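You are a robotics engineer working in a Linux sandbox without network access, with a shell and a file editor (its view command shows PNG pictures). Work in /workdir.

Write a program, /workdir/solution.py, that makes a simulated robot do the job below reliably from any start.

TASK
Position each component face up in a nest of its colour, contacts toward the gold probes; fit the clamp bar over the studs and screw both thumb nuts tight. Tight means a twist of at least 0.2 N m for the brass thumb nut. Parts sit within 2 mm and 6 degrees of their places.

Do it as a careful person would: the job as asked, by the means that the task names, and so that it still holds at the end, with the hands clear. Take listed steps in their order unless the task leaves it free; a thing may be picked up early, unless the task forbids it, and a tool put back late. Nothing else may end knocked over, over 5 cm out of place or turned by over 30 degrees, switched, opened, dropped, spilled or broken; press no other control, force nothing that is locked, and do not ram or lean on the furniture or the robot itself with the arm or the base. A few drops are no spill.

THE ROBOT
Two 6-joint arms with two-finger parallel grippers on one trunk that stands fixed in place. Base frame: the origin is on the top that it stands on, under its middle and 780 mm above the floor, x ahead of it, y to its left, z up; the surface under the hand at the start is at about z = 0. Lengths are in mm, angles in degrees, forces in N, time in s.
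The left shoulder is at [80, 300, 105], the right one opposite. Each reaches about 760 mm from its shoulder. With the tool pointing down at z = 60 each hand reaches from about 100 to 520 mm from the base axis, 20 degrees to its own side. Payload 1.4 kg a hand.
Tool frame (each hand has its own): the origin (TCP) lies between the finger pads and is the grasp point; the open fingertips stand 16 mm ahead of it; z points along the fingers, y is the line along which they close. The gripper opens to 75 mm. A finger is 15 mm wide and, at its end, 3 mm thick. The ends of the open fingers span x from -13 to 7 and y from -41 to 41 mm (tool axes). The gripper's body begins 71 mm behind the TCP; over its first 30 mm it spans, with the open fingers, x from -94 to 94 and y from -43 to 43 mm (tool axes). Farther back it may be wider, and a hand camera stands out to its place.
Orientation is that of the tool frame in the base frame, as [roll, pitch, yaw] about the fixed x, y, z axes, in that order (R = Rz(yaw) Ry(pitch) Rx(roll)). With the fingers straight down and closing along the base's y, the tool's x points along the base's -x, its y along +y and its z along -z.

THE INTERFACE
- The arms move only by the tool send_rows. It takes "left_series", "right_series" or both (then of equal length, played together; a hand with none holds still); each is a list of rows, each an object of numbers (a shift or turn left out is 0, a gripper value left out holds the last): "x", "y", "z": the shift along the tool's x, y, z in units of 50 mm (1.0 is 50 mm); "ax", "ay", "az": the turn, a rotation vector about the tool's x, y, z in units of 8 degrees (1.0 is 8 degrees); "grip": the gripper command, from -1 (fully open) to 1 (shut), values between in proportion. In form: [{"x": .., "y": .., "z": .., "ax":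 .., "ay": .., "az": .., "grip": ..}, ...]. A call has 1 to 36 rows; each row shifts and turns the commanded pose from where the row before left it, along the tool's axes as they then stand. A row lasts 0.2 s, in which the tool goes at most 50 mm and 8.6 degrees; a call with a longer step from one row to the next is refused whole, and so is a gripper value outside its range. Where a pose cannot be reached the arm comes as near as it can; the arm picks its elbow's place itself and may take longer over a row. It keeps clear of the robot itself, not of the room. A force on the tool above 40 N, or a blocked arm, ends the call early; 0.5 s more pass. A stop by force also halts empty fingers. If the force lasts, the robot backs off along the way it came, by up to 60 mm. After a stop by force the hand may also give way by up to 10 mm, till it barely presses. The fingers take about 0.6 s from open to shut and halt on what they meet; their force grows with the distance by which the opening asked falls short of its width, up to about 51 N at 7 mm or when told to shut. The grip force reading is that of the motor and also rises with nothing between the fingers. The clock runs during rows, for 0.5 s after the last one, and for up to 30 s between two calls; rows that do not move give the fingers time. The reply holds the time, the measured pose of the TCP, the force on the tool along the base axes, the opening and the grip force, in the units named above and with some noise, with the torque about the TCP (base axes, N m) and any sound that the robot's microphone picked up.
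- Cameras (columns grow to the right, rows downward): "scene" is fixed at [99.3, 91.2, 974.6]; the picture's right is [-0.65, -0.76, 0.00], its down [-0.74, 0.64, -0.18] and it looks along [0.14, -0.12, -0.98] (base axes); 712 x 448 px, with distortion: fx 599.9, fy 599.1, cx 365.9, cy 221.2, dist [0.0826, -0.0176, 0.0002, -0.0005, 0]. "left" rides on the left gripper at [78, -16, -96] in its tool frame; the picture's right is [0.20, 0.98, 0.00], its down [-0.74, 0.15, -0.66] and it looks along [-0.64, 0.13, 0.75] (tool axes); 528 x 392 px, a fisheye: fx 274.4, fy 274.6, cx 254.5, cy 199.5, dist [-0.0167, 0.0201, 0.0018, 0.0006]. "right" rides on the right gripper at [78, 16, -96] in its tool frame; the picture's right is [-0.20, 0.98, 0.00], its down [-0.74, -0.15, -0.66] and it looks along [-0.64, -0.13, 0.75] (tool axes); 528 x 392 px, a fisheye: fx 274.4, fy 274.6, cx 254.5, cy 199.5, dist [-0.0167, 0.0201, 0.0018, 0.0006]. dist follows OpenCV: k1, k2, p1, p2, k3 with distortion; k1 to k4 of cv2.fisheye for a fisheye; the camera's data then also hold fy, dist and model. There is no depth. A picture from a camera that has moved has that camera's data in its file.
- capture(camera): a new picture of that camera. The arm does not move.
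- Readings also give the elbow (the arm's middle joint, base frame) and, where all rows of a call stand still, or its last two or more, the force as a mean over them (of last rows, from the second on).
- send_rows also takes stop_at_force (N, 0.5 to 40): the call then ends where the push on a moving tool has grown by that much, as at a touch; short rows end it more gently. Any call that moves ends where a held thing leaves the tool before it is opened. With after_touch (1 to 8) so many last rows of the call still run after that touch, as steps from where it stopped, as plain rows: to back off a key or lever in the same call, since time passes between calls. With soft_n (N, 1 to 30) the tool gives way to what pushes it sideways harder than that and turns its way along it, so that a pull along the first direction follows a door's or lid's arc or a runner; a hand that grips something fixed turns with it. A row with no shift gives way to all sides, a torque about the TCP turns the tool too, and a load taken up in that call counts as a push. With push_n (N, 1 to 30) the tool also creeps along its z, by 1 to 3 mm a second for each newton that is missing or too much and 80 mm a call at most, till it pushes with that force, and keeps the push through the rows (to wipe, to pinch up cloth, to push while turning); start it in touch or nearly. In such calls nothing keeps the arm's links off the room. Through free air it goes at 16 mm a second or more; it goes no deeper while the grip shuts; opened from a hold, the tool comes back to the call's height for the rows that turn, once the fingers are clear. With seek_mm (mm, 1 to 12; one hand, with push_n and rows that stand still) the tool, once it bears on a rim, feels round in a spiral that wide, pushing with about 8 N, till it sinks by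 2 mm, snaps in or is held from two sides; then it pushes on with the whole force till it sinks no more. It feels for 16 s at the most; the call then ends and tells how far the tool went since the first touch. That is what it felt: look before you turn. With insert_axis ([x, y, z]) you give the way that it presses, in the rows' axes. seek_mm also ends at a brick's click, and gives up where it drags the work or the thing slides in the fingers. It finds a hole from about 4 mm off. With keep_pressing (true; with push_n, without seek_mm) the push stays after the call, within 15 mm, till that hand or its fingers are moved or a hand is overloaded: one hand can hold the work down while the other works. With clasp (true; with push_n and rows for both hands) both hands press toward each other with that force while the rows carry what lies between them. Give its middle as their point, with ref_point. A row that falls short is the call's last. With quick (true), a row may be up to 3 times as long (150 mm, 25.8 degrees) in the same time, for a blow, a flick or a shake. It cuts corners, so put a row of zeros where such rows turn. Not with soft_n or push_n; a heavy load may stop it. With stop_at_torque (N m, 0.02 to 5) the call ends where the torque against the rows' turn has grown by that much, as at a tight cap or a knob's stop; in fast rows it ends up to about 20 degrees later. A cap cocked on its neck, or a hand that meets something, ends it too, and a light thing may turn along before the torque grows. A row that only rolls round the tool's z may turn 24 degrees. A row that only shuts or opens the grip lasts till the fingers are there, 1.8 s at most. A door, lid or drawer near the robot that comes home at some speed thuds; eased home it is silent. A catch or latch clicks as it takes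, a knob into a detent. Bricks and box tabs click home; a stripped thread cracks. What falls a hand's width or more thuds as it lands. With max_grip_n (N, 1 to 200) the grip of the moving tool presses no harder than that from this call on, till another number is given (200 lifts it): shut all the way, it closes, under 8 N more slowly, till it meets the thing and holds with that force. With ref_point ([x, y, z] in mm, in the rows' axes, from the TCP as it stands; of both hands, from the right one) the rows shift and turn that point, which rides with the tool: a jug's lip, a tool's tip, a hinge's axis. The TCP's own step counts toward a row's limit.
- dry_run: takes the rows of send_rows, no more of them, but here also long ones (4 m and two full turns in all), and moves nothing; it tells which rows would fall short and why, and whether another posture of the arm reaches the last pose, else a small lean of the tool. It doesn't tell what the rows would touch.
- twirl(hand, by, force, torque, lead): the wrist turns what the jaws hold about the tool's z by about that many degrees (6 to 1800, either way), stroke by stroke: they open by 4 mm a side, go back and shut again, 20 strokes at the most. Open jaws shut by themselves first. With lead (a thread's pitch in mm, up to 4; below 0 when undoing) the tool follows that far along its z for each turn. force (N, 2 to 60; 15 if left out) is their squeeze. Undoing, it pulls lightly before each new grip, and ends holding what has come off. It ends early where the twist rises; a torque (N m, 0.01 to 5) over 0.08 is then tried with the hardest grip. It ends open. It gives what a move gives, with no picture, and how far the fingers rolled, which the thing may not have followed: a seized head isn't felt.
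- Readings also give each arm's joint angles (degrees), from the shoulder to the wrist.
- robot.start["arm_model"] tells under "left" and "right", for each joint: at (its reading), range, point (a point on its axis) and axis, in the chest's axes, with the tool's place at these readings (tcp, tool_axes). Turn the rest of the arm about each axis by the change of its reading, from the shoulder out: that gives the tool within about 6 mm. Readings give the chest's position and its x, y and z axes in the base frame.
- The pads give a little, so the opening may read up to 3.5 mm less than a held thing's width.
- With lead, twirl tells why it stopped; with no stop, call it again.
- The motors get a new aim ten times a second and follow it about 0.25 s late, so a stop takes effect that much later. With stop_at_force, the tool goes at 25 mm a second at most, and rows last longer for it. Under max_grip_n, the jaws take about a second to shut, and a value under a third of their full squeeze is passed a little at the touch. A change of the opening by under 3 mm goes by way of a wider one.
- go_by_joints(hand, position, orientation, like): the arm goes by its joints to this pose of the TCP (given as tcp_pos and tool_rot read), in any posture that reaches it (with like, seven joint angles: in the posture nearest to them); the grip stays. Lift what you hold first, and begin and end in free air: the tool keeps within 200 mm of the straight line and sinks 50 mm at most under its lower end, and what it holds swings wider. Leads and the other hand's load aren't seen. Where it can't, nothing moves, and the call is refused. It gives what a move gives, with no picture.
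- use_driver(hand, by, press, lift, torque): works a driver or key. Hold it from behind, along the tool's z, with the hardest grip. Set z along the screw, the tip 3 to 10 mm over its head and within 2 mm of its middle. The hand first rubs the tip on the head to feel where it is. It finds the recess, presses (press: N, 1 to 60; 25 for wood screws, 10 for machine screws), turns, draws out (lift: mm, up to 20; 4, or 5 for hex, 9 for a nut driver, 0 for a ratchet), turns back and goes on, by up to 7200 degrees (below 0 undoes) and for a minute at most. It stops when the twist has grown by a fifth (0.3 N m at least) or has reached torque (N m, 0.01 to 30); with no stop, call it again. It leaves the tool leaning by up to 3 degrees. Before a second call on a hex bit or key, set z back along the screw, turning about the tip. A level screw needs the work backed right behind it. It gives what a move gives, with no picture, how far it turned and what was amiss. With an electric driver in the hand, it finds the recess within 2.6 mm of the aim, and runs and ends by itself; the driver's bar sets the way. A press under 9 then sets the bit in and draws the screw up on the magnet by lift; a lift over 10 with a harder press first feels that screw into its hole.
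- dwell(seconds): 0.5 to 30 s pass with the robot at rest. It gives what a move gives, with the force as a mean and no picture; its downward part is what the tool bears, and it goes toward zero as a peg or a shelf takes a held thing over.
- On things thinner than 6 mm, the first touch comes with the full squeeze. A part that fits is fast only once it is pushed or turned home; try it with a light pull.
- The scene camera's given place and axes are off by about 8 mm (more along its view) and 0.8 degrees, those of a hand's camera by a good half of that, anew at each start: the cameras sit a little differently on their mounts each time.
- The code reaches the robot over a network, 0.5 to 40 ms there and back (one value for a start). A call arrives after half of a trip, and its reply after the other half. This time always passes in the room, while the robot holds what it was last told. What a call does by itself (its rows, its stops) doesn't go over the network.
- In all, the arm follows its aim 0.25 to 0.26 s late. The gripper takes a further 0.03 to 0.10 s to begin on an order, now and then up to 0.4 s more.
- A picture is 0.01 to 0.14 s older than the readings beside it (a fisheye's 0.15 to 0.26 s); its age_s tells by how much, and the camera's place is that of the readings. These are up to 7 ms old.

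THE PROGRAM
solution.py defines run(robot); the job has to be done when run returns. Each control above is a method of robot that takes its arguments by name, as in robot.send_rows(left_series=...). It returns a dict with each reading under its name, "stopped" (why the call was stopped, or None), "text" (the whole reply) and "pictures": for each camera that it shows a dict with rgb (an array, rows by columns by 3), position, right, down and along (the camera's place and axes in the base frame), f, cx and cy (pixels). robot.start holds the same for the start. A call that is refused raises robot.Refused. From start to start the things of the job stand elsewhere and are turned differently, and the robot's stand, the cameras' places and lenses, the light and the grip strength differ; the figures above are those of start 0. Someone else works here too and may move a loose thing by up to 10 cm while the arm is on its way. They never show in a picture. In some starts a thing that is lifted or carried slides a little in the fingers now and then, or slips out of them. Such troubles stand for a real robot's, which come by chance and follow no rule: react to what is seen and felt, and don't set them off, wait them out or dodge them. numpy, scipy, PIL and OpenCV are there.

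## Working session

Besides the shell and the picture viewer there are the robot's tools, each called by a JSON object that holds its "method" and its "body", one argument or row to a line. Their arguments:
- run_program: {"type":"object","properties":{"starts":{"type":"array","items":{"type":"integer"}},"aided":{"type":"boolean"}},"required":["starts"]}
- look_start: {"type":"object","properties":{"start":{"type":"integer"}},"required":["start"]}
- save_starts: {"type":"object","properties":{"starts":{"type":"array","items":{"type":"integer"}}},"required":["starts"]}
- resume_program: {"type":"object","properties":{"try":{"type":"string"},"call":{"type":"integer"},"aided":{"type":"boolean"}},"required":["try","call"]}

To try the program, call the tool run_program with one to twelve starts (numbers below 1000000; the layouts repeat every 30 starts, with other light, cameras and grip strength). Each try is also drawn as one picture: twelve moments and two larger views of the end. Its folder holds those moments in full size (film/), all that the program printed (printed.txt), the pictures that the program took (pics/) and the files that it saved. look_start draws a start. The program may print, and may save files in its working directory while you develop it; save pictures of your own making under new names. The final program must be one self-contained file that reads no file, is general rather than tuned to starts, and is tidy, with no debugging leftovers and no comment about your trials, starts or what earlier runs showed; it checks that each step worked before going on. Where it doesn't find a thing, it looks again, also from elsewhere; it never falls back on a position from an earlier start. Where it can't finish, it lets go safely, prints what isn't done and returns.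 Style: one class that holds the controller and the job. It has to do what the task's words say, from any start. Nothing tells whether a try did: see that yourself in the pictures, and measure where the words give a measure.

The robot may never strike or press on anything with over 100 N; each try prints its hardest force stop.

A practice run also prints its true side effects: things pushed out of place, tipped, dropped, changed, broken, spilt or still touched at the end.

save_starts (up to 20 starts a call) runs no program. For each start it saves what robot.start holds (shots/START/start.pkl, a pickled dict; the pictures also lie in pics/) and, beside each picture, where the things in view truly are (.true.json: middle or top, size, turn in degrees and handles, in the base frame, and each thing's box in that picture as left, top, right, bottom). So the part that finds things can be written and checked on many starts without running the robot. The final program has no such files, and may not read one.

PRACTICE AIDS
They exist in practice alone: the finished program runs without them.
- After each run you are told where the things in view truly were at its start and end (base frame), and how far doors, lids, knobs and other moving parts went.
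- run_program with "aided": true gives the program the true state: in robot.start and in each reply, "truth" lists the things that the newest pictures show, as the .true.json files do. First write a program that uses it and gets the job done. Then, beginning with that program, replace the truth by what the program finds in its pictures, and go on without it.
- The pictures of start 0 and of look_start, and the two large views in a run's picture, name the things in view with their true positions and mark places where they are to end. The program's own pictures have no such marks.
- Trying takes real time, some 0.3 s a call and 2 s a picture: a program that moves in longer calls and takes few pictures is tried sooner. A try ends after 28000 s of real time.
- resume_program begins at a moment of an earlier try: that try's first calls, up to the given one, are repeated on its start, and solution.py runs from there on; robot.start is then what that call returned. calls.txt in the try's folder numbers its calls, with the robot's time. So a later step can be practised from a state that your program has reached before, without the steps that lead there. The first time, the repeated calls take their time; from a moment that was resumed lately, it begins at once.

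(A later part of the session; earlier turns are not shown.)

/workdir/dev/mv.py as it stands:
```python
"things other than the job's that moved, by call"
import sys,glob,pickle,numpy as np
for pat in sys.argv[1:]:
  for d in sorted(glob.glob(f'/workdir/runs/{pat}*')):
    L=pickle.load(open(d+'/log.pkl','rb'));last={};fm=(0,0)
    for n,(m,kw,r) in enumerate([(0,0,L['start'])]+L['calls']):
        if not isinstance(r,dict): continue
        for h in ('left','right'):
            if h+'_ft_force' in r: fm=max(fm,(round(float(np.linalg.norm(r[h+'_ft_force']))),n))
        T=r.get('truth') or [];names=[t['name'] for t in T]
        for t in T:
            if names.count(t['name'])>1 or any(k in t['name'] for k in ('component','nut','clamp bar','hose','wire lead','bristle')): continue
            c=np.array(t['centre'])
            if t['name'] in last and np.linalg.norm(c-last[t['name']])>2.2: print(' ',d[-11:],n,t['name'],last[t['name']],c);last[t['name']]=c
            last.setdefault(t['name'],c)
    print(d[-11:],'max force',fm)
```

{"method": "run_program", "body": {
  "starts": [30,31,40,94,35,36],
  "aided": true
}}

```text
start 30: the program ran to its end; ended at 953 s after 758 calls; force stops 0; side effects: none; picture: runs/039_start30/film.png
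truly, at the start (base frame, mm): test fixture middle [195.0, -64.0, 28.0], turned -155.0 degrees; red component middle [162.0, 88.0, 7.0], turned -66.0 degrees; blue component middle [266.0, 123.0, 7.0], turned 92.0 degrees; yellow component middle [419.0, 104.0, 3.0], turned -121.0 degrees; blue component middle [282.0, 189.0, 7.0], turned 135.0 degrees; yellow component middle [335.0, -41.0, 3.0], turned 7.0 degrees; red component middle [343.0, 32.0, 3.0], turned 76.0 degrees; clamp bar middle [340.0, 148.0, 9.0], turned -90.0 degrees; brass thumb nut middle [209.0, 194.0, 13.0], turned 56.0 degrees; brass thumb nut middle [163.0, 253.0, 9.0], turned 4.0 degrees; second near bristle tuft middle [414.0, -238.0, 115.0], turned to -0.0 degrees (shut 0.0, open 50.0); finished component middle [308.0, -375.0, 27.0], turned -89.0 degrees; second near bristle tips middle [414.0, -238.0, 147.0], slid to -0.0 (shut 0.0, open 28.0); finished component middle [351.0, -375.0, 27.0], turned -90.0 degrees; parts scale tare button middle [464.0, 345.0, 19.0], slid to -0.0 (shut 0.0, open 2.0); good bin middle [310.0, 310.0, 30.0], turned -88.0 degrees
truly, at the end (base frame, mm): test fixture middle [195.0, -64.0, 28.0], turned -155.0 degrees; red component middle [166.0, -103.0, 29.0], turned -155.0 degrees; blue component middle [186.0, -44.0, 29.0], turned 26.0 degrees; yellow component middle [205.0, -85.0, 29.0], turned -155.0 degrees; blue component middle [243.0, -67.0, 29.0], turned -154.0 degrees; yellow component middle [147.0, -61.0, 29.0], turned 25.0 degrees; red component middle [224.0, -26.0, 29.0], turned 25.0 degrees; clamp bar middle [196.0, -64.0, 38.0], turned 25.0 degrees; brass thumb nut middle [264.0, -32.0, 51.0], turned -23.0 degrees; brass thumb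 nut middle [126.0, -96.0, 51.0], turned 131.0 degrees; finished component middle [265.0, -441.0, 10.0], turned -89.0 degrees; upper front blister tray middle [287.0, -441.0, 26.0], turned -90.0 degrees; hex key middle [175.0, -640.0, 3.0], turned -75.0 degrees; blister tray middle [287.0, -441.0, 9.0], turned -90.0 degrees; finished component middle [308.0, -441.0, 27.0], turned -88.0 degrees; reject bin middle [310.0, 440.0, 30.0], turned -90.0 degrees
truly, parts that move: second near bristle tuft turns from 0 (shut) to 50 (open) degrees: -0 at the start, -0 to -0 on the way, -0 at the end; second near bristle tips slides from 0 (shut) to 28 (open) mm: -0 at the start, -0 to -0 on the way, -0 at the end; parts scale tare button slides from 0 (shut) to 2 (open) mm: -0 at the start, -0 to -0 on the way, -0 at the end; first near bristle tuft turns from 0 (shut) to 50 (open) degrees: 0 at the start, 0 to 0 on the way, 0 at the end; first near bristle tips slides from 0 (shut) to 28 (open) mm: -0 at the start, -0 to -0 on the way, -0 at the end; reset button slides from 0 (shut) to 4 (open) mm: -0 at the start, -0 to -0 on the way, -0 at the end; first left bristle tuft turns from 0 (shut) to 50 (open) degrees: 0 at the start, 0 to 0 on the way, 0 at the end
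Done.

start 31: the program ran to its end; ended at 987 s after 782 calls; force stops 0; side effects: none; picture: runs/039_start31/film.png
truly, at the start (base frame, mm): test fixture middle [227.0, -63.0, 29.0], turned -141.0 degrees; red component middle [464.0, 158.0, 3.0], turned -139.0 degrees; blue component middle [283.0, 219.0, 7.0], turned -96.0 degrees; yellow component middle [334.0, 274.0, 7.0], turned -162.0 degrees; blue component middle [238.0, 176.0, 7.0], turned 136.0 degrees; yellow component middle [233.0, 344.0, 3.0], turned 139.0 degrees; red component middle [316.0, 106.0, 7.0], turned 0.0 degrees; clamp bar middle [390.0, 198.0, 9.0], turned -90.0 degrees; brass thumb nut middle [403.0, 51.0, 9.0], turned -34.0 degrees; brass thumb nut middle [302.0, 148.0, 13.0], turned 74.0 degrees; finished component middle [401.0, -325.0, 27.0], turned -90.0 degrees; finished component middle [358.0, -325.0, 27.0], turned -89.0 degrees; finished component middle [444.0, -324.0, 27.0], turned -90.0 degrees; finished component middle [401.0, -358.0, 27.0], turned -89.0 degrees; finished component middle [444.0, -357.0, 27.0], turned -89.0 degrees; second near bristle tuft middle [464.0, -188.0, 115.0], turned to -0.0 degrees (shut 0.0, open 50.0)
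truly, at the end (base frame, mm): test fixture middle [227.0, -63.0, 29.0], turned -141.0 degrees; red component middle [208.0, -107.0, 30.0], turned -141.0 degrees; blue component middle [273.0, -54.0, 30.0], turned -141.0 degrees; yellow component middle [241.0, -81.0, 30.0], turned -141.0 degrees; blue component middle [212.0, -45.0, 29.0], turned 39.0 degrees; yellow component middle [180.0, -72.0, 29.0], turned 38.0 degrees; red component middle [245.0, -19.0, 29.0], turned 39.0 degrees; clamp bar middle [226.0, -64.0, 38.0], turned 39.0 degrees; brass thumb nut middle [167.0, -111.0, 52.0], turned 127.0 degrees; brass thumb nut middle [286.0, -15.0, 52.0], turned 176.0 degrees; hex key middle [225.0, -590.0, 3.0], turned -75.0 degrees; finished component middle [315.0, -391.0, 10.0], turned -89.0 degrees; upper front blister tray middle [337.0, -391.0, 26.0], turned -90.0 degrees; blister tray middle [337.0, -391.0, 9.0], turned -90.0 degrees; reject bin middle [360.0, 490.0, 30.0], turned -90.0 degrees; finished component middle [358.0, -391.0, 27.0], turned -88.0 degrees
truly, parts that move: second near bristle tuft turns from 0 (shut) to 50 (open) degrees: -0 at the start, -0 to -0 on the way, -0 at the end; first near bristle tuft turns from 0 (shut) to 50 (open) degrees: 0 at the start, 0 to 0 on the way, 0 at the end; first near bristle tips slides from 0 (shut) to 28 (open) mm: -0 at the start, -0 to -0 on the way, -0 at the end; first left bristle tuft turns from 0 (shut) to 50 (open) degrees: 0 at the start, 0 to 0 on the way, 0 at the end; parts scale tare button slides from 0 (shut) to 2 (open) mm: -0 at the start, -0 to -0 on the way, -0 at the end; gauge button slides from 0 (shut) to 4 (open) mm: -0 at the start, -0 to -0 on the way, -0 at the end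; reset button slides from 0 (shut) to 4 (open) mm: -0 at the start, -0 to -0 on the way, -0 at the end; second near bristle tips slides from 0 (shut) to 28 (open) mm: -0 at the start, -0 to -0 on the way, -0 at the end
Done.

start 40: the program ran to its end; ended at 1223 s after 1106 calls; force stops 0; side effects: none; picture: runs/039_start40/film.png
truly, at the start (base frame, mm): test fixture middle [171.0, 144.0, 29.0], turned -82.0 degrees; red component middle [162.0, 338.0, 7.0], turned -66.0 degrees; blue component middle [273.0, 481.0, 7.0], turned -8.0 degrees; yellow component middle [188.0, 407.0, 7.0], turned 46.0 degrees; blue component middle [222.0, 340.0, 7.0], turned -102.0 degrees; yellow component middle [176.0, 530.0, 3.0], turned 137.0 degrees; red component middle [323.0, 262.0, 3.0], turned -170.0 degrees; clamp bar middle [340.0, 398.0, 9.0], turned -90.0 degrees; brass thumb nut middle [238.0, 383.0, 13.0], turned -86.0 degrees; brass thumb nut middle [215.0, 472.0, 13.0], turned 0.0 degrees; air hose middle [389.0, -283.0, 82.0]; finished component middle [394.0, -256.0, 27.0], turned -91.0 degrees; finished component middle [351.0, -257.0, 27.0], turned -90.0 degrees; terminal block middle [406.0, -343.0, 7.0], turned -82.0 degrees; finished component middle [351.0, -224.0, 27.0], turned -91.0 degrees; air hose middle [487.0, -312.0, 34.0]
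truly, at the end (base frame, mm): test fixture middle [171.0, 144.0, 29.0], turned -82.0 degrees; red component middle [199.0, 105.0, 30.0], turned -82.0 degrees; blue component middle [188.0, 188.0, 29.0], turned -82.0 degrees; yellow component middle [155.0, 99.0, 30.0], turned 98.0 degrees; blue component middle [149.0, 140.0, 29.0], turned 98.0 degrees; yellow component middle [194.0, 147.0, 29.0], turned -82.0 degrees; red component middle [143.0, 183.0, 29.0], turned 98.0 degrees; clamp bar middle [172.0, 143.0, 38.0], turned 98.0 degrees; brass thumb nut middle [182.0, 68.0, 52.0], turned 19.0 degrees; brass thumb nut middle [161.0, 219.0, 51.0], turned -47.0 degrees; pliers middle [167.0, -581.0, 8.0], turned -86.0 degrees; hex key middle [175.0, -390.0, 3.0], turned -75.0 degrees; parts mat middle [250.0, 398.0, 2.0], turned -90.0 degrees; pressure knob middle [300.0, -580.0, 112.0], turned to 200.0 degrees (shut 0.0, open 280.0); good bin middle [310.0, 560.0, 30.0], turned -88.0 degrees; rubber stamp middle [170.0, -765.0, 39.0], turned -90.0 degrees
truly, parts that move: pressure knob turns from 0 (shut) to 280 (open) degrees: 200 at the start, 200 to 200 on the way, 200 at the end; first near bristle tips slides from 0 (shut) to 28 (open) mm: -0 at the start, -0 to -0 on the way, -0 at the end; first near bristle tuft turns from 0 (shut) to 50 (open) degrees: 0 at the start, 0 to 0 on the way, 0 at the end; first left bristle tuft turns from 0 (shut) to 50 (open) degrees: 0 at the start, 0 to 0 on the way, 0 at the end; second near bristle tips slides from 0 (shut) to 28 (open) mm: -0 at the start, -0 to -0 on the way, -0 at the end; air valve turns from 0 (shut) to 90 (open) degrees: 90 at the start, 90 to 90 on the way, 90 at the end; first left bristle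 tips slides from 0 (shut) to 28 (open) mm: -0 at the start, -0 to -0 on the way, -0 at the end; second near bristle tuft turns from 0 (shut) to 50 (open) degrees: -0 at the start, -0 to -0 on the way, -0 at the end
Done.

start 94: the program ran to its end; ended at 1313 s after 967 calls; force stops 0; side effects: none; picture: runs/039_start94/film.png
truly, at the start (base frame, mm): test fixture middle [345.0, -103.0, 28.0], turned 92.0 degrees; red component middle [222.0, 182.0, 7.0], turned 116.0 degrees; blue component middle [214.0, 348.0, 3.0], turned -134.0 degrees; yellow component middle [361.0, 49.0, 3.0], turned 23.0 degrees; blue component middle [272.0, 140.0, 7.0], turned -102.0 degrees; yellow component middle [253.0, 257.0, 7.0], turned -146.0 degrees; red component middle [308.0, 40.0, 3.0], turned -100.0 degrees; clamp bar middle [390.0, 198.0, 9.0], turned -90.0 degrees; brass thumb nut middle [306.0, 261.0, 13.0], turned -65.0 degrees; brass thumb nut middle [343.0, 207.0, 13.0], turned 88.0 degrees; finished component middle [401.0, -325.0, 27.0], turned -90.0 degrees; finished component middle [358.0, -325.0, 27.0], turned -89.0 degrees; finished component middle [444.0, -324.0, 27.0], turned -90.0 degrees; finished component middle [401.0, -358.0, 27.0], turned -89.0 degrees; good bin middle [360.0, 360.0, 30.0], turned -88.0 degrees; finished component middle [444.0, -357.0, 27.0], turned -89.0 degrees
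truly, at the end (base frame, mm): test fixture middle [345.0, -103.0, 28.0], turned 93.0 degrees; red component middle [321.0, -62.0, 29.0], turned 93.0 degrees; blue component middle [368.0, -102.0, 29.0], turned -87.0 degrees; yellow component middle [366.0, -60.0, 29.0], turned -87.0 degrees; blue component middle [324.0, -146.0, 29.0], turned 93.0 degrees; yellow component middle [323.0, -104.0, 29.0], turned 92.0 degrees; red component middle [370.0, -144.0, 29.0], turned -87.0 degrees; clamp bar middle [346.0, -103.0, 38.0], turned 93.0 degrees; brass thumb nut middle [342.0, -27.0, 51.0], turned 90.0 degrees; brass thumb nut middle [349.0, -179.0, 51.0], turned -57.0 degrees; hex key middle [225.0, -590.0, 3.0], turned -75.0 degrees; reject bin middle [360.0, 490.0, 30.0], turned -90.0 degrees; finished component middle [315.0, -391.0, 10.0], turned -89.0 degrees; upper front blister tray middle [337.0, -391.0, 26.0], turned -90.0 degrees; good bin middle [360.0, 360.0, 30.0], turned -88.0 degrees; blister tray middle [337.0, -391.0, 9.0], turned -90.0 degrees
truly, parts that move: second near bristle tuft turns from 0 (shut) to 50 (open) degrees: -0 at the start, -0.8 to -0 on the way, 0 at the end; first near bristle tuft turns from 0 (shut) to 50 (open) degrees: 0 at the start, -34.8 to 0.1 on the way, -0 at the end; first near bristle tips slides from 0 (shut) to 28 (open) mm: -0 at the start, -0 to -0 on the way, -0 at the end; first left bristle tuft turns from 0 (shut) to 50 (open) degrees: 0 at the start, 0 to 0 on the way, -0 at the end; first left bristle tips slides from 0 (shut) to 28 (open) mm: -0 at the start, -0 to -0 on the way, -0 at the end; second near bristle tips slides from 0 (shut) to 28 (open) mm: -0 at the start, -0 to -0 on the way, -0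 at the end; parts scale tare button slides from 0 (shut) to 2 (open) mm: -0 at the start, -0 to -0 on the way, -0 at the end
seating a red component: something is in the way of the hand
Done.

start 35: the program ran to its end; ended at 1028 s after 824 calls; force stops 0; side effects: none; picture: runs/039_start35/film.png
truly, at the start (base frame, mm): test fixture middle [278.0, 140.0, 28.0], turned 96.0 degrees; red component middle [274.0, 287.0, 7.0], turned 166.0 degrees; blue component middle [243.0, 405.0, 7.0], turned 142.0 degrees; yellow component middle [210.0, 346.0, 7.0], turned 73.0 degrees; blue component middle [390.0, 218.0, 3.0], turned -38.0 degrees; yellow component middle [238.0, 489.0, 3.0], turned -131.0 degrees; red component middle [380.0, 152.0, 3.0], turned -81.0 degrees; clamp bar middle [390.0, 348.0, 9.0], turned -90.0 degrees; brass thumb nut middle [335.0, 427.0, 13.0], turned 2.0 degrees; brass thumb nut middle [327.0, 314.0, 13.0], turned -90.0 degrees; air hose middle [439.0, -333.0, 82.0]; finished component middle [401.0, -307.0, 27.0], turned -90.0 degrees; finished component middle [401.0, -274.0, 27.0], turned -91.0 degrees; finished component middle [444.0, -306.0, 27.0], turned -91.0 degrees; finished component middle [358.0, -241.0, 27.0], turned -88.0 degrees; finished component middle [444.0, -240.0, 27.0], turned -88.0 degrees
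truly, at the end (base frame, mm): test fixture middle [278.0, 140.0, 28.0], turned 96.0 degrees; red component middle [305.0, 100.0, 29.0], turned -84.0 degrees; blue component middle [260.0, 96.0, 29.0], turned 96.0 degrees; yellow component middle [255.0, 138.0, 29.0], turned 96.0 degrees; blue component middle [300.0, 142.0, 29.0], turned -84.0 degrees; yellow component middle [297.0, 184.0, 29.0], turned -84.0 degrees; red component middle [251.0, 180.0, 29.0], turned 96.0 degrees; clamp bar middle [278.0, 141.0, 38.0], turned 96.0 degrees; brass thumb nut middle [285.0, 64.0, 51.0], turned -78.0 degrees; brass thumb nut middle [271.0, 216.0, 51.0], turned 13.0 degrees; hex key middle [225.0, -440.0, 3.0], turned -75.0 degrees; pliers middle [217.0, -631.0, 8.0], turned -86.0 degrees; pressure knob middle [350.0, -630.0, 112.0], turned to 200.0 degrees (shut 0.0, open 280.0); parts mat middle [300.0, 348.0, 2.0], turned -90.0 degrees; good bin middle [360.0, 510.0, 30.0], turned -88.0 degrees; reject bin middle [360.0, 640.0, 30.0], turned -90.0 degrees
truly, parts that move: pressure knob turns from 0 (shut) to 280 (open) degrees: 200 at the start, 200 to 200 on the way, 200 at the end; first near bristle tuft turns from 0 (shut) to 50 (open) degrees: 0 at the start, 0 to 0 on the way, 0 at the end; first near bristle tips slides from 0 (shut) to 28 (open) mm: -0 at the start, -0 to -0 on the way, -0 at the end; first left bristle tuft turns from 0 (shut) to 50 (open) degrees: 0 at the start, 0 to 0 on the way, 0 at the end; second near bristle tuft turns from 0 (shut) to 50 (open) degrees: -0 at the start, -0 to -0 on the way, -0 at the end; pressure needle turns from 0 (shut) to 270 (open) degrees: 135 at the start, 135 to 135 on the way, 135 at the end; parts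 scale tare button slides from 0 (shut) to 2 (open) mm: -0 at the start, -0 to -0 on the way, -0 at the end
Done.

start 36: the program ran to its end; ended at 1106 s after 933 calls; force stops 0; side effects: none; picture: runs/039_start36/film.png
truly, at the start (base frame, mm): test fixture middle [223.0, 34.0, 28.0], turned 23.0 degrees; red component middle [223.0, 159.0, 7.0], turned 107.0 degrees; blue component middle [225.0, 291.0, 7.0], turned 6.0 degrees; yellow component middle [242.0, 345.0, 7.0], turned -102.0 degrees; blue component middle [271.0, 169.0, 7.0], turned 28.0 degrees; yellow component middle [221.0, 394.0, 3.0], turned 85.0 degrees; red component middle [219.0, 204.0, 7.0], turned 91.0 degrees; clamp bar middle [390.0, 248.0, 9.0], turned -90.0 degrees; brass thumb nut middle [318.0, 322.0, 13.0], turned 176.0 degrees; brass thumb nut middle [341.0, 145.0, 11.0], turned 97.0 degrees; finished component middle [401.0, -308.0, 27.0], turned -89.0 degrees; finished component middle [401.0, -275.0, 27.0], turned -90.0 degrees; finished component middle [358.0, -275.0, 27.0], turned -89.0 degrees; finished component middle [444.0, -307.0, 27.0], turned -89.0 degrees; finished component middle [444.0, -274.0, 27.0], turned -90.0 degrees; finished component middle [358.0, -341.0, 27.0], turned -88.0 degrees
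truly, at the end (base frame, mm): test fixture middle [223.0, 34.0, 28.0], turned 23.0 degrees; red component middle [252.0, 71.0, 29.0], turned 24.0 degrees; blue component middle [175.0, 39.0, 29.0], turned 23.0 degrees; yellow component middle [271.0, 30.0, 29.0], turned -157.0 degrees; blue component middle [232.0, 14.0, 29.0], turned -157.0 degrees; yellow component middle [214.0, 55.0, 29.0], turned 24.0 degrees; red component middle [193.0, -3.0, 29.0], turned -157.0 degrees; clamp bar middle [224.0, 34.0, 38.0], turned -157.0 degrees; brass thumb nut middle [153.0, 4.0, 51.0], turned -86.0 degrees; brass thumb nut middle [293.0, 64.0, 51.0], turned 130.0 degrees; hex key middle [225.0, -540.0, 3.0], turned -75.0 degrees; reject bin middle [360.0, 540.0, 30.0], turned -90.0 degrees; good bin middle [361.0, 407.0, 30.0], turned -87.0 degrees; pliers middle [217.0, -731.0, 8.0], turned -86.0 degrees; finished component middle [315.0, -341.0, 10.0], turned -89.0 degrees; upper front blister tray middle [337.0, -341.0, 26.0], turned -90.0 degrees
truly, parts that move: first near bristle tuft turns from 0 (shut) to 50 (open) degrees: 0 at the start, 0 to 0 on the way, 0 at the end; first near bristle tips slides from 0 (shut) to 28 (open) mm: -0 at the start, -0 to -0 on the way, -0 at the end; second near bristle tuft turns from 0 (shut) to 50 (open) degrees: -0 at the start, -0 to -0 on the way, -0 at the end; first left bristle tuft turns from 0 (shut) to 50 (open) degrees: 0 at the start, -0.1 to 4.4 on the way, -0.1 at the end; parts scale tare button slides from 0 (shut) to 2 (open) mm: -0 at the start, -0 to -0 on the way, -0 at the end
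seating a red component: it is no longer where it was seen
tightening a thumb nut: it is not in the fingers
Done.
```

```bash
cd /workdir; python3 dev/mv.py 039; grep -h " lower" runs/039*/out.txt | awk '{print $0}' | sed -E 's/^\[[0-9]+ [0-9]+\] +//' | paste - - | cut -c1-150; grep -h "touch" runs/039*/out.txt | sed -E 's/^\[[0-9]+ [0-9]+\] +//' | cut -c1-80 | paste - -; grep -h "twist" runs/039*/out.txt | cut -c1-170
```

```text
039_start30 max force (7, 743)
039_start31 max force (9, 372)
039_start35 max force (7, 534)
  039_start36 323 good bin [360. 410.  30.] [361. 407.  30.]
039_start36 max force (8, 330)
039_start40 max force (11, 588)
039_start94 max force (10, 436)
lower [ 1.23 -2.18 13.01] [0.4, -0.2, 0.7]	lower [-0.54 -0.38  3.23] [-0.5, -1.6, 6.3]
lower [-1.   -0.06 11.76] [-0.2, -0.6, 0.1]	lower [-0.01 -0.6   0.52] [-0.1, -0.8, 2.8]
lower [-1.24 -1.2  11.86] [0.0, 0.8, -0.3]	lower [-0.4  -1.17  1.11] [-1.2, -0.8, 4.3]
lower [-1.84 -1.21 12.42] [0.5, -1.1, -0.5]	lower [0.58 0.64 5.48] [-1.8, -1.3, 5.0]
lower [-0.19 -2.11 12.36] [-1.0, -0.7, 0.4]	lower [ 0.26 -0.73  2.8 ] [0.1, 0.7, 4.0]
lower [ 0.78 -0.67 12.99] [-0.2, -0.1, 0.4]	lower [0.08 0.09 0.34] [0.3, -0.3, 2.7]
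lower [-0.71 -0.7  12.19] [0.9, -0.2, 0.4]	lower [ 0.09 -0.37  4.24] [-0.6, -2.3, 3.3]
lower [-0.84 -1.35 11.81] [0.2, 1.2, 1.2]	lower [-0.4   0.07  0.91] [-0.3, -0.5, 3.2]
lower [ 1.11  0.81 13.11] [0.4, -0.3, -0.9]	lower [0.3  0.43 1.12] [-2.4, 4.2, 0.9]
lower [ 1.11 -0.43 10.84] [0.4, -1.3, -0.8]	lower [ 0.25 -0.04  2.05] [0.6, -1.2, 2.5]
lower [-0.19 -1.86 11.6 ] [1.2, 0.1, 0.2]	lower [ 0.81 -0.96  1.6 ] [0.0, -0.9, 3.8]
lower [ 1.43 -0.38 10.77] [1.1, 0.7, 0.1]	lower [-0.45  0.18  1.15] [0.8, 0.2, 4.2]
lower [-1.78 -0.63 11.96] [0.5, 0.8, -0.2]	lower [ 0.65  0.52 -0.41] [-0.9, 0.1, 3.7]
lower [ 0.49 -2.22 12.81] [1.9, -2.5, 1.3]	lower [ 0.01 -0.28  0.92] [2.9, -2.5, 3.8]
lower [ 1.01  0.1  12.06] [0.9, -3.3, -0.7]	lower [ 0.3  -1.09  2.68] [0.1, 0.6, 4.0]
lower [ 0.03 -1.01 12.25] [0.0, -0.2, 0.7]	lower [ 0.29 -0.63  2.09] [-0.4, -0.8, 5.7]
lower [ 0.83  0.66 11.53] [-0.3, -0.3, 1.3]	lower [-0.45 -0.14  1.33] [-0.5, -0.5, 4.4]
lower [-1.89  1.02  8.23] [0.3, -0.8, -1.6]	lower [ 0.34 -0.56  0.41] [-1.2, -0.7, 0.6]
lower [-0.43  1.93 10.54] [0.5, 1.4, -0.3]	lower [ 0.86 -1.63  2.2 ] [3.7, -3.7, 2.2]
touch [-0.24 -2.19] 6.88 1 [-0.2, -0.9, 2.9] T29/0	touch [-0.94  1.49] 6.62 0 [0.3, -1.5, 4.1] T29/0
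touch [ 1.11 -1.49] 6.59 0 [0.9, -0.8, 4.0] T29/0	touch [-1.14  1.37] 6.71 0 [1.9, -3.0, 3.7] T29/0
touch [ 0.16 -2.83] 6.49 0 [0.3, 0.5, 3.1] T29/0	touch [0.02 1.8 ] 6.54 0 [-0.8, -1.4, 3.1] T29/0
touch [ 0.33 -1.68] 6.7 1 [0.9, -2.3, 4.6] T29/0	touch [1.01 1.74] 6.76 0 [1.0, -1.9, 2.9] T29/0
touch [-0.56 -0.94] 6.47 0 [0.6, -2.4, 5.0] T29/0	touch [-0.57  1.82] 6.55 0 [1.3, -4.5, 5.0] T29/0
touch [-1.51 -1.67] 6.45 0 [0.2, -2.1, 4.6] T29/0	touch [-2.08  1.58] 6.57 0 [2.0, -5.7, 6.3] T29/0
touch [1.65 0.78] 6.82 1 [-0.9, 1.5, 3.6] T29/0	touch [ 0.02 -2.03] 6.74 0 [-0.4, 0.8, 6.7] T29/0
touch [0.54 2.3 ] 6.51 0 [0.2, 0.3, 4.8] T29/0	touch [-1.51 -0.26] 6.5 1 [0.9, -0.7, 3.8] T29/0
touch [1.69 0.77] 6.32 0 [0.2, 1.1, 3.2] T29/0	touch [-0.64 -1.  ] 6.37 2 [0.4, 1.1, 3.6] T29/0
touch [-0.23 -2.29] 6.28 0 [1.1, -0.6, 4.7] T29/0	touch [ 0.29 -1.71] 6.2 0 [0.2, -1.3, 5.2] T29/0
touch [-0.05  1.78] 6.33 0 [0.8, -2.2, 5.6] T29/0	touch [-0.47  1.27] 6.31 0 [1.4, -1.6, 4.5] T29/0
touch [ 1.14 -1.55] 6.29 1 [0.1, -1.8, 3.7] T29/0	touch [-0.88  1.19] 6.25 0 [0.1, -1.7, 4.6] T29/0
touch [ 0.51 -0.16] 6.42 0 [0.8, 0.0, 6.2] T29/0	touch [-0.82  0.11] 6.0 0 [-0.1, 0.3, 7.6] T29/0
touch [ 1.31 -0.03] 6.13 1 [0.5, 0.3, 5.3] T29/0	touch [ 0.74 -0.71] 5.97 1 [0.0, -0.5, 9.2] T29/0
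touch [ 0.08 -0.39] 6.18 0 [-0.2, -0.6, 6.3] T29/0	touch [-1.84  2.67] 6.26 1 [-0.9, -0.7, 8.7] T29/0
touch [ 1.9  -1.24] 6.03 1 [2.9, -2.5, 4.5] T29/0	touch [ 0.94 -2.09] 6.05 0 [0.9, 0.8, 4.2] T29/0
touch [0.48 3.15] 6.25 0 [0.7, 1.5, 4.4] T29/0	touch [ 1.01 -2.11] 6.44 0 [0.3, 0.2, 4.4] T29/0
touch [-0.97  2.19] 6.21 0 [0.7, 0.4, 5.0] T29/0	touch [0.21 1.64] 6.49 15 [0.6, 0.6, 4.7] T29/0
[588 696]   twist [0.0, 0.16, 0.16, 0.19, 0.31, 0.33, 0.3, 0.38, 0.4, 0.48, 0.52]
[751 943]   twist [0.0, 0.14, 0.27, 0.25, 0.17, 0.15, 0.14, 0.22, 0.32, 0.32, 0.37, 0.41, 0.41]
[586 686]   twist [0.0, 0.16, 0.24, 0.24, 0.29, 0.36, 0.44, 0.45]
[774 978]   twist [0.0, 0.12, 0.22, 0.25, 0.25, 0.3, 0.34, 0.42, 0.46]
[655 776]   twist [0.0, 0.1, 0.17, 0.33, 0.26, 0.33, 0.43, 0.47]
[815 1017]   twist [0.0, 0.12, 0.22, 0.22, 0.3, 0.31, 0.41, 0.45]
[718 810]   twist [0.0, 0.15, 0.24, 0.27, 0.25, 0.26, 0.3, 0.36, 0.44, 0.48]
[924 1095]   twist [0.0, 0.12, 0.19, 0.3, 0.32, 0.3, 0.4, 0.46, 0.5]
[826 864]   twist [0.0, 0.13, 0.2, 0.28, 0.27, 0.36, 0.37, 0.41, 0.5]
[1085 1197]   twist [0.0, 0.11]
[1098 1211]   twist [0.0, 0.11, 0.34, 0.45, 0.28, 0.33, 0.46, 0.44]
[769 1008]   twist [0.0, 0.15, 0.17, 0.26, 0.3, 0.32, 0.33, 0.34, 0.4, 0.43, 0.47]
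[959 1303]   twist [0.0, 0.12, 0.17, 0.25, 0.26, 0.32, 0.39, 0.37, 0.36, 0.3, 0.42, 0.43]
```

```bash
cd /workdir; dev/sm 039_start36 039_start94 | cut -c1-330
```

```text
== 039_start36

5 FIT red |S|l 180 0 0 0 32 0.11|A|
79 FIT blue |l 180 0 0 0 28 0.02|A|J|
131 FIT blue |l 270 0 0 0 32 0.08|spot 310 -60|S|l 0 0 0 0 9 0.0|S|A|J|
214 FIT yellow |S|l 270 15 0 0 11 0.13|spot 145 -105|S|l 0 0 0 0 15 0.02|A|J|S|
298 FIT yellow |l 180 0 0 0 32 0.22|A|
353 FIT red |l 180 0 0 0 32 0.01|366 !! it is no longer where it was seen|
370 FIT red |l 180 0 0 0 32 0.06|S|S|spot 145 120|l 0 0 0 0 30 0.0|S|A|S|
462 FIT clamp bar|l 0 0 0 0 27 0.44|S|A|
505 FIT thumb nut|S|l 240 23 0 0 19 0.05|S|spot 310 -60|S|l 0 0 0 0 16 0.0|S|A|S|709 STOP 11 (left hand): the torque grew by the amount asked|twist [0.0 0.15 0.24 0.27 0.25 0.26 0.3 0.36 0.44 0.48]|S|
722 FIT thumb nut|S|l 180 -46 0 0 20 0.13|S|S|spot 310 -45|758 STOP 9 (left hand): the held thing left the tool|759 !! it is not in the fingers|
762 FIT thumb nut|S|l 30 0 0 0 26 0.04|S|A|S|916 STOP 11 (left hand): the torque grew by the amount asked|twist [0.0 0.12 0.19 0.3 0.32 0.3 0.4 0.46 0.5]|S|S|real 1122 cpu 94|
== 039_start94

5 FIT red |S|S|S|l 180 0 0 0 30 0.03|A|S|
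82 FIT yellow |l 90 0 0 0 30 0.03|spot 250 -30|S|r 180 0 0 0 28 0.0|S|A|
183 FIT yellow |l 180 0 0 0 18 0.07|S|spot 175 -30|S|r 0 0 0 0 29 0.0|S|A|
264 FIT blue |S|r 180 0 0 0 6 0.1|S|A|S|
322 FIT blue |S|l 90 0 0 0 30 0.0|spot 190 45|S|r 0 0 0 0 20 0.02|S|A|J|S|
407 FIT red |S|r 0 0 0 0 15 0.18|A|437 !! something is in the way of the hand|S|spot 160 -150|
452 FIT red |r 0 -15 0 0 28 0.0|A|J|J|A|S|
531 FIT clamp bar|S|l 0 0 0 0 16 0.34|S|S|spot 220 30|S|S|r 180 0 0 0 25 0.0|S|A|
610 FIT thumb nut|S|l 240 0 0 0 14 0.07|S|A|S|759 STOP 11 (right hand): the torque grew by the amount asked|twist [0.0 0.15 0.17 0.26 0.3 0.32 0.33 0.34 0.4 0.43 0.47]|
772 FIT thumb nut|S|l 240 0 0 0 16 0.1|S|S|spot 265 -75|S|r 0 0 0 0 28 0.0|S|S|S|A|948 STOP 11 (right hand): the torque grew by the amount asked|twist [0.0 0.12 0.17 0.25 0.26 0.32 0.39 0.37 0.36 0.3 0.42 0.43]|S|real 1265 cpu 99|
```

```bash
cd /workdir; grep -E "spot|lower" runs/039_start30/out.txt | cut -c1-100; cat src/b_parts.py
```

```text
[54 64]   spot [130.  15.   0.   0.   0. 150.]
[58 84]   lower [ 1.23 -2.18 13.01] [0.4, -0.2, 0.7]
[59 85]   lower [-0.54 -0.38  3.23] [-0.5, -1.6, 6.3]


# ---------------------------------------------------------------------------------- parts

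def hull_points(kind):
    """Points whose convex hull is the part."""
    if kind != "nut":
        return corners(SIZE[kind])
    return np.concatenate([circle(16) * r + z * UP for r, z in HUB + HEAD])


def at_rest(view, kind, frame):
    """A loose part's fitted pose, made level if it nearly is, and drawn nearer if it is in the table.

    So is any component, whose label looks a little smaller than it is.
    """
    frame = pose(*frame[:3, 3], rz=yaw_of(frame)) if tilt_of(frame) < 4 else frame
    sight = view.pose[:3, 3] - frame[:3, 3]
    sunk = max(2.2 * (kind == "component"), -5.0 - apply(frame, hull_points(kind))[:, 2].min())
    return pose(*sight * sunk / sight[2]) @ frame


def pixels_within(view, rim, share):
    """The pixels inside a rim of world points, or None if less than a share of them show the room."""
    hull = cv2.convexHull(np.round(pixels(view, rim)).astype(np.int32))
    spots = np.argwhere(cv2.fillConvexPoly(np.zeros_like(view.free), hull, 1) & view.free)[:, ::-1]
    return spots if len(spots) > max(80, share * cv2.contourArea(hull)) else None


def component_pattern(points, blur, eye):
    """The shapes that make up a component's top at these points, each with a colour of its own.

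    They are the body, the contacts, the label with its shading, and what lies beyond three sides.
    """
    def band(axis, low, high, wall=0.0, depth=0.0):
        slope = eye[axis] / eye[2]
        low, high = low + min(slope, 0) * wall, high + max(slope, 0) * wall
        at = points[:, axis] - slope * depth
        return (erf((at - low) / blur[:, axis]) - erf((at - high) / blur[:, axis])) / 2

    length, width, height = SIZE["component"]
    x, y = points.T / width
    label = band(0, *LABEL[:2]) * band(1, -LABEL[2], LABEL[2])
    contacts = band(0, *CONTACT[:2]) * sum(band(1, at - CONTACT[2], at + CONTACT[2])
                                           for at in (-CONTACT_PITCH, 0, CONTACT_PITCH))
    along = band(0, -length, length, height, LABEL_TOP - height)
    across = band(1, -width, width, height, LABEL_TOP - height)
    shapes = [np.ones(len(x)), contacts, contacts * y]
    shapes += [label * x ** i * y ** j for i in range(3) for j in range(5 - 2 * i)]
    for beyond, way in ((1 - across) * (y < 0), x), ((1 - across) * (y > 0), x), (across * (1 - along) * (x > 0), y):
        shapes += [beyond, beyond * way, beyond * way ** 2]
    return np.transpose(shapes)


def component_match(view, around, blur):
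    """A function that tells how the pixels near a pose differ from a component at some pose.

    Glints and edges in what lies beyond the component count only up to a limit.
    """
    length, width, _ = SIZE["component"] + blur + 0.5
    rim = [[x, y, LABEL_TOP] for x in (CONTACT[0] + 1.8, length) for y in (-width, width)]
    spots = pixels_within(view, apply(around, rim), 0.6)
    if spots is None:
        return None
    columns, rows = spots.T
    light = cv2.GaussianBlur(view.light, (0, 0), np.sqrt(blur ** 2 - LENS_BLUR ** 2) + 0.01)[rows, columns]
    top = pose(z=LABEL_TOP)
    sight, beside, below = (rays(view, spots + step) for step in ((0, 0), (1, 0), (0, 1)))
    here, beside, below = (on_plane(view, lines, around @ top) for lines in (sight, beside, below))
    widths = np.hypot(beside - here, below - here) * blur * np.sqrt(2)
    eye = apply(inv(around @ top), view.pose[:3, 3])
    limit = np.where(np.abs(here).max(1, keepdims=True) > SIZE["component"][1], blur ** 2 / 2, np.inf)

    def match(frame):
        pattern = component_pattern(on_plane(view, sight, frame @ top), widths, eye)
        colours = np.linalg.solve(pattern.T @ pattern + 1e-3 * np.eye(pattern.shape[1]), pattern.T @ light)
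        return np.clip((light - pattern @ colours) / np.sqrt(light.var(0).mean() + 1e-9), -limit, limit).ravel()

    return match


def contact_contrast(view, frame, shifts=(0, 0, 0)):
    """How much whiter the dullest of a component's contacts shows than the gaps between them.

    With several shifts of the pose, it gives a value for each.
    """
    points = apply(frame, [[np.mean(CONTACT[:2]), y * CONTACT_PITCH, LABEL_TOP] for y in (-1, 0, 1, -0.5, 0.5)])
    white = sample(view.rgb, pixels(view, np.expand_dims(shifts, -2) + points)).min(-1)
    return white[..., :3].min(-1) - white[..., 3:].mean(-1)


def bar_outline():
    """The bar's sides and holes, and a little of its ends, which are easily taken for the plate's."""
    size = SIZE["bar"]
    sides = rectangle(size[2] * UP, size, np.linspace(-0.92, 0.92, 24))[48:]
    ends = rectangle(size[2] * UP, size, np.linspace(-0.8, 0.8, 5))[:10]
    holes = [flat_outline(circle(20) * BAR_HOLE + [x, 0, size[2]], -circle(20), unit(np.ones(3)))
             for x in (-STUD_X, STUD_X)]
    return np.concatenate([sides, ends] + holes)


def brass_share(view, spots):
    """How much of each pixel is brass, with the blur at its edges unmixed."""
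    (left, top), (right, bottom) = spots.min(0), spots.max(0) + 1
    light = view.light[top:bottom, left:right]
    mask = colour_mask(view.rgb[top:bottom, left:right], "brass")
    disc = cv2.getStructuringElement(cv2.MORPH_ELLIPSE, (5, 5))
    inner, outer = cv2.erode(mask, disc), cv2.erode(1 - mask, disc)
    brass, other = (cv2.GaussianBlur(light * region[..., None], (0, 0), 2)
                    / (cv2.GaussianBlur(region * 1.0, (0, 0), 2)[..., None] + 1e-9) for region in (inner, outer))
    share = ((light - other) * (brass - other)).sum(-1) / (((brass - other) ** 2).sum(-1) + 1e-9)
    return np.clip(share, inner, 1 - outer)[spots[:, 1] - top, spots[:, 0] - left]


def nut_match(view, around, blur):
    """A function that tells how the pixels near a pose differ from a nut at some pose."""
    radius, _, top = SIZE["nut"]
    drums = [np.concatenate([circle(32) * r + z * UP for r, z in rims]) for rims in (HUB, HEAD)]
    rim = apply(around, top * 0.6 * UP) + circle(16) @ view.pose[:3, :3].T * (radius + 6)
    spots = pixels_within(view, rim, 0.3)
    if spots is None:
        return None
    face = pose(z=top * (apply(inv(around), view.pose[:3, 3])[2] > 0))
    seen, ways = brass_share(view, spots), circle(32)[:, :2].T
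    middle = norm(on_plane(view, rays(view, spots), around @ face), axis=1) < 2 * HOLE_RADIUS
    if middle.any():
        light = view.light[spots[middle, 1], spots[middle, 0]].mean(-1)
        seen[middle] *= np.clip(1.6 * light / (np.percentile(light, 70) + 1e-6) - 0.4, 0, 1)
    reaches = spots @ ways

    def cover(frame, points):
        outside = (reaches - (pixels(view, apply(frame, points)) @ ways).max(0)).max(1)
        return (1 - erf(outside / blur / np.sqrt(2))) / 2

    def match(frame):
        body = np.maximum(*(cover(frame, drum) for drum in drums))
        return (seen - body * (1 - cover(frame @ face, circle(16) * HOLE_RADIUS))) * 2

    return match


def fit_part(view, kind, prior, spread):
    """A part's pose near prior, and how well the picture bears it out, from 0 to 1."""
    if kind == "bar":
        return fit_outline(view, lambda frame: bar_outline(), prior, spread)[:2]
    found = prior
    for blur, worth in ((2.5, 100), (LENS_BLUR, 1000), (LENS_BLUR, 1000)):
        match = (nut_match if kind == "nut" else component_match)(view, found, blur)
        if match is None:
            return prior, 0.0
        found = refine(match, found, prior, spread, blur / 8, rounds=5, worth=worth)
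    if kind == "component" and view.on_hand and contact_contrast(view, found) < 0.02:
        return found, 0.0
    return found, 1 - np.mean(match(found) ** 2)


def guess_components(view, colour, height):
    """Poses with the label on a patch of its colour, which on the fixture may merge with a nest."""
    guesses, mask = [], colour_mask(view.rgb, colour)
    for blob in blobs(view, colour, height + LABEL_TOP):
        if blob.short < 13 or blob.long > (29 if height < PLATE[2] else 90):
            continue
        play = blob.long // 2 - 8 if blob.long > 29 else 0
        middles = plane_grid(play, play, 1.5).reshape(-1, 3) + [*blob.centre, height]
        if play:
            middles = middles[sample(mask, pixels(view, middles[:, None] + circle(8) * 7 + LABEL_TOP * UP)).all(1)]
        turns = [pose(rz=yaw) @ pose(-np.mean(LABEL[:2])) for yaw in range(0, 360, 5) if len(middles)]
        contrast = np.array([contact_contrast(view, turn, middles) for turn in turns])
        while np.isfinite(contrast).any():
            turn, middle = np.unravel_index(contrast.argmax(), contrast.shape)
            if not play or contrast.max() > 0.05:
                guesses.append(pose(*middles[middle]) @ turns[turn])
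            contrast[:, norm(middles - middles[middle], axis=1) < 15] = -np.inf
    return guesses


def guess_nuts(view, height):
    return [pose(*blob.centre, height) for blob in blobs(view, "brass", height + 13)
            if 17 < blob.short and blob.long < 45]


def guess_bars(view, height):
    """Poses at which two dark spots on plain grey lie as far apart as the bar's holes."""
    grid = plane_grid(300, 550, 1.0) + [300, 150, height + SIZE["bar"][2]]
    spots = pixels(view, grid)
    flat = sample(view.rgb, spots)
    grey = cv2.GaussianBlur(flat.mean(-1), (0, 0), 1.2)
    ring = cv2.circle(np.zeros((17, 17), np.uint8), (8, 8), 8, 1)
    least, most = cv2.erode(grey, ring), cv2.dilate(grey, ring)
    tint = cv2.filter2D(flat, -1, ring / ring.sum())
    depth = (least - grey) / (most + 1e-3) * (tint.min(-1) > 0.72 * tint.max(-1)) * sample(view.free, spots)
    peaks = (depth > 0.12) & (depth == cv2.dilate(depth, np.ones((9, 9))))
    guesses = []
    for a, b in itertools.combinations(grid[peaks], 2):
        if abs(norm(b - a) - 2 * STUD_X) < 9:
            frame = pose(*(a + b)[:2] / 2, height, rz=np.degrees(np.arctan2(b[1] - a[1], b[0] - a[0])))
            top = sample(view.rgb, pixels(view, apply(frame, plane_grid(64, 12, 4) + 10 * UP)))
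            if np.mean(top.min(-1) > 0.72 * top.max(-1)) > 0.9:
                guesses.append(frame)
    return guesses


def guess_parts(view, kind, colour, height):
    """Rough poses of whatever in the picture could be such a part lying at this height."""
    if kind == "component":
        return guess_components(view, colour, height)
    return guess_bars(view, height) if kind == "bar" else guess_nuts(view, height)


def unevenness(view, frame):
    """How far the picture is from showing a smooth top on a nut at this pose; a usual value if edge on."""
    facing = unit(apply(inv(frame), view.pose[:3, 3]))[2]
    if facing < 0.3:
        return 0.025 * (facing > -0.6)
    spots = pixels(view, apply(frame, [circle(24) * radius + SIZE["nut"][2] * UP for radius in (5.5, 7, 8.5, 10)]))
    red = sample(cv2.GaussianBlur(view.rgb[..., 0], (0, 0), 0.7), spots)
    return np.mean(np.abs(np.diff(np.log(red + 0.03), 2, axis=0)) * sample(view.free, spots).all(0))


def lying_nut(view, guess):
    """The pose and quality of a nut that may stand, be tipped over, or lie on its side or its head."""
    def fit(start, spread=(5, 5, 2, 0.1, 0.1, 0.1)):
        frame, quality = fit_part(view, "nut", guess @ start, spread)
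        return frame, quality - unevenness(view, frame)

    found, quality = fit(pose())
    if 0.4 < quality < 0.925:
        others = [fit(pose(z=9, rz=yaw) @ pose(ry=tilt) @ pose(z=-11), (3, 3, 3, 12, 6, 12))
                  for tilt in (47, 90) for yaw in range(0, 360, 60)]
        other, better = max(others + [fit(pose(z=SIZE["nut"][2], ry=180))], key=lambda pair: pair[1])
        if better > quality + 0.02:
            return other @ pose(rz=np.degrees(np.arctan2(other[2, 1], other[2, 0]))), better
    return found, quality


def locate(view, kind, guess):
    """The pose of a loose part from a rough guess, and the quality of that fit."""
    return lying_nut(view, guess) if kind == "nut" else fit_part(view, kind, guess, [5, 5, 3, 8, 8, 10])


def bare_mask(view, ground):
    """The pixels that show nothing but table, whose colour is ground, or plain green mat."""
    smooth = cv2.GaussianBlur(view.rgb, (0, 0), 1.2) + 0.02
    like_table = (norm(unit(smooth) - unit(ground), axis=-1) < 0.09) & (norm(smooth, axis=-1) > 0.28 * norm(ground))
    hue, saturation, _ = cv2.split(cv2.cvtColor(smooth, cv2.COLOR_RGB2HSV))
    like_mat = (np.abs(hue - 148) < 22) & (np.abs(saturation - 0.3) < 0.15) & (colour_mask(view.rgb, "green") == 0)
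    contrast = cv2.morphologyEx(np.log(smooth), cv2.MORPH_GRADIENT, np.ones((3, 3))).max(-1)
    return ((like_table | like_mat) & (contrast < 0.11)).astype(np.uint8) & view.free


def low_mask(view, ground, known):
    """The pixels that show no big thing other than the known solids."""
    things = masked(view, known).free & (1 - bare_mask(view, ground))
    things = cv2.morphologyEx(things, cv2.MORPH_OPEN, cv2.getStructuringElement(cv2.MORPH_ELLIPSE, (7, 7)))
    _, labels, stats, _ = cv2.connectedComponentsWithStats(things)
    things &= stats[labels, cv2.CC_STAT_AREA] > 2500
    return view.free & cv2.erode(1 - things, np.ones((7, 7)))


def bin_solids(view):
    """The bins as boxes, each on the ground that its silhouette covers at both foot and rim.

    What that lacks to a bin's size is added on the camera's side, where shade hides the foot.
    """
    solids = []
    for blob in (each for colour in BIN_COLOURS for each in blobs(view, colour, BIN[2])):
        if blob.short < 45 or blob.long < 80 or blob.fill < 0.45:
            continue
        foot, rim = (cv2.convexHull(on_plane(view, rays(view, blob.contour), pose(z=z)).astype(np.float32))
                     for z in (BIN[2] / 4, BIN[2]))
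        area, ground = cv2.intersectConvexConvex(foot, rim)
        if area > 0:
            centre, sides, angle = cv2.minAreaRect(ground)
            frame = pose(*centre, rz=angle + 90 * (sides[0] < sides[1]))
            size = np.array([max(sides) / 2, min(sides) / 2, BIN[2]])
            lack = np.clip(BIN - size, 0, 11)
            toward = np.sign(apply(inv(frame), view.pose[:3, 3]))
            solids.append(apply(frame, corners(size + lack) + lack * toward))
    return solids
```

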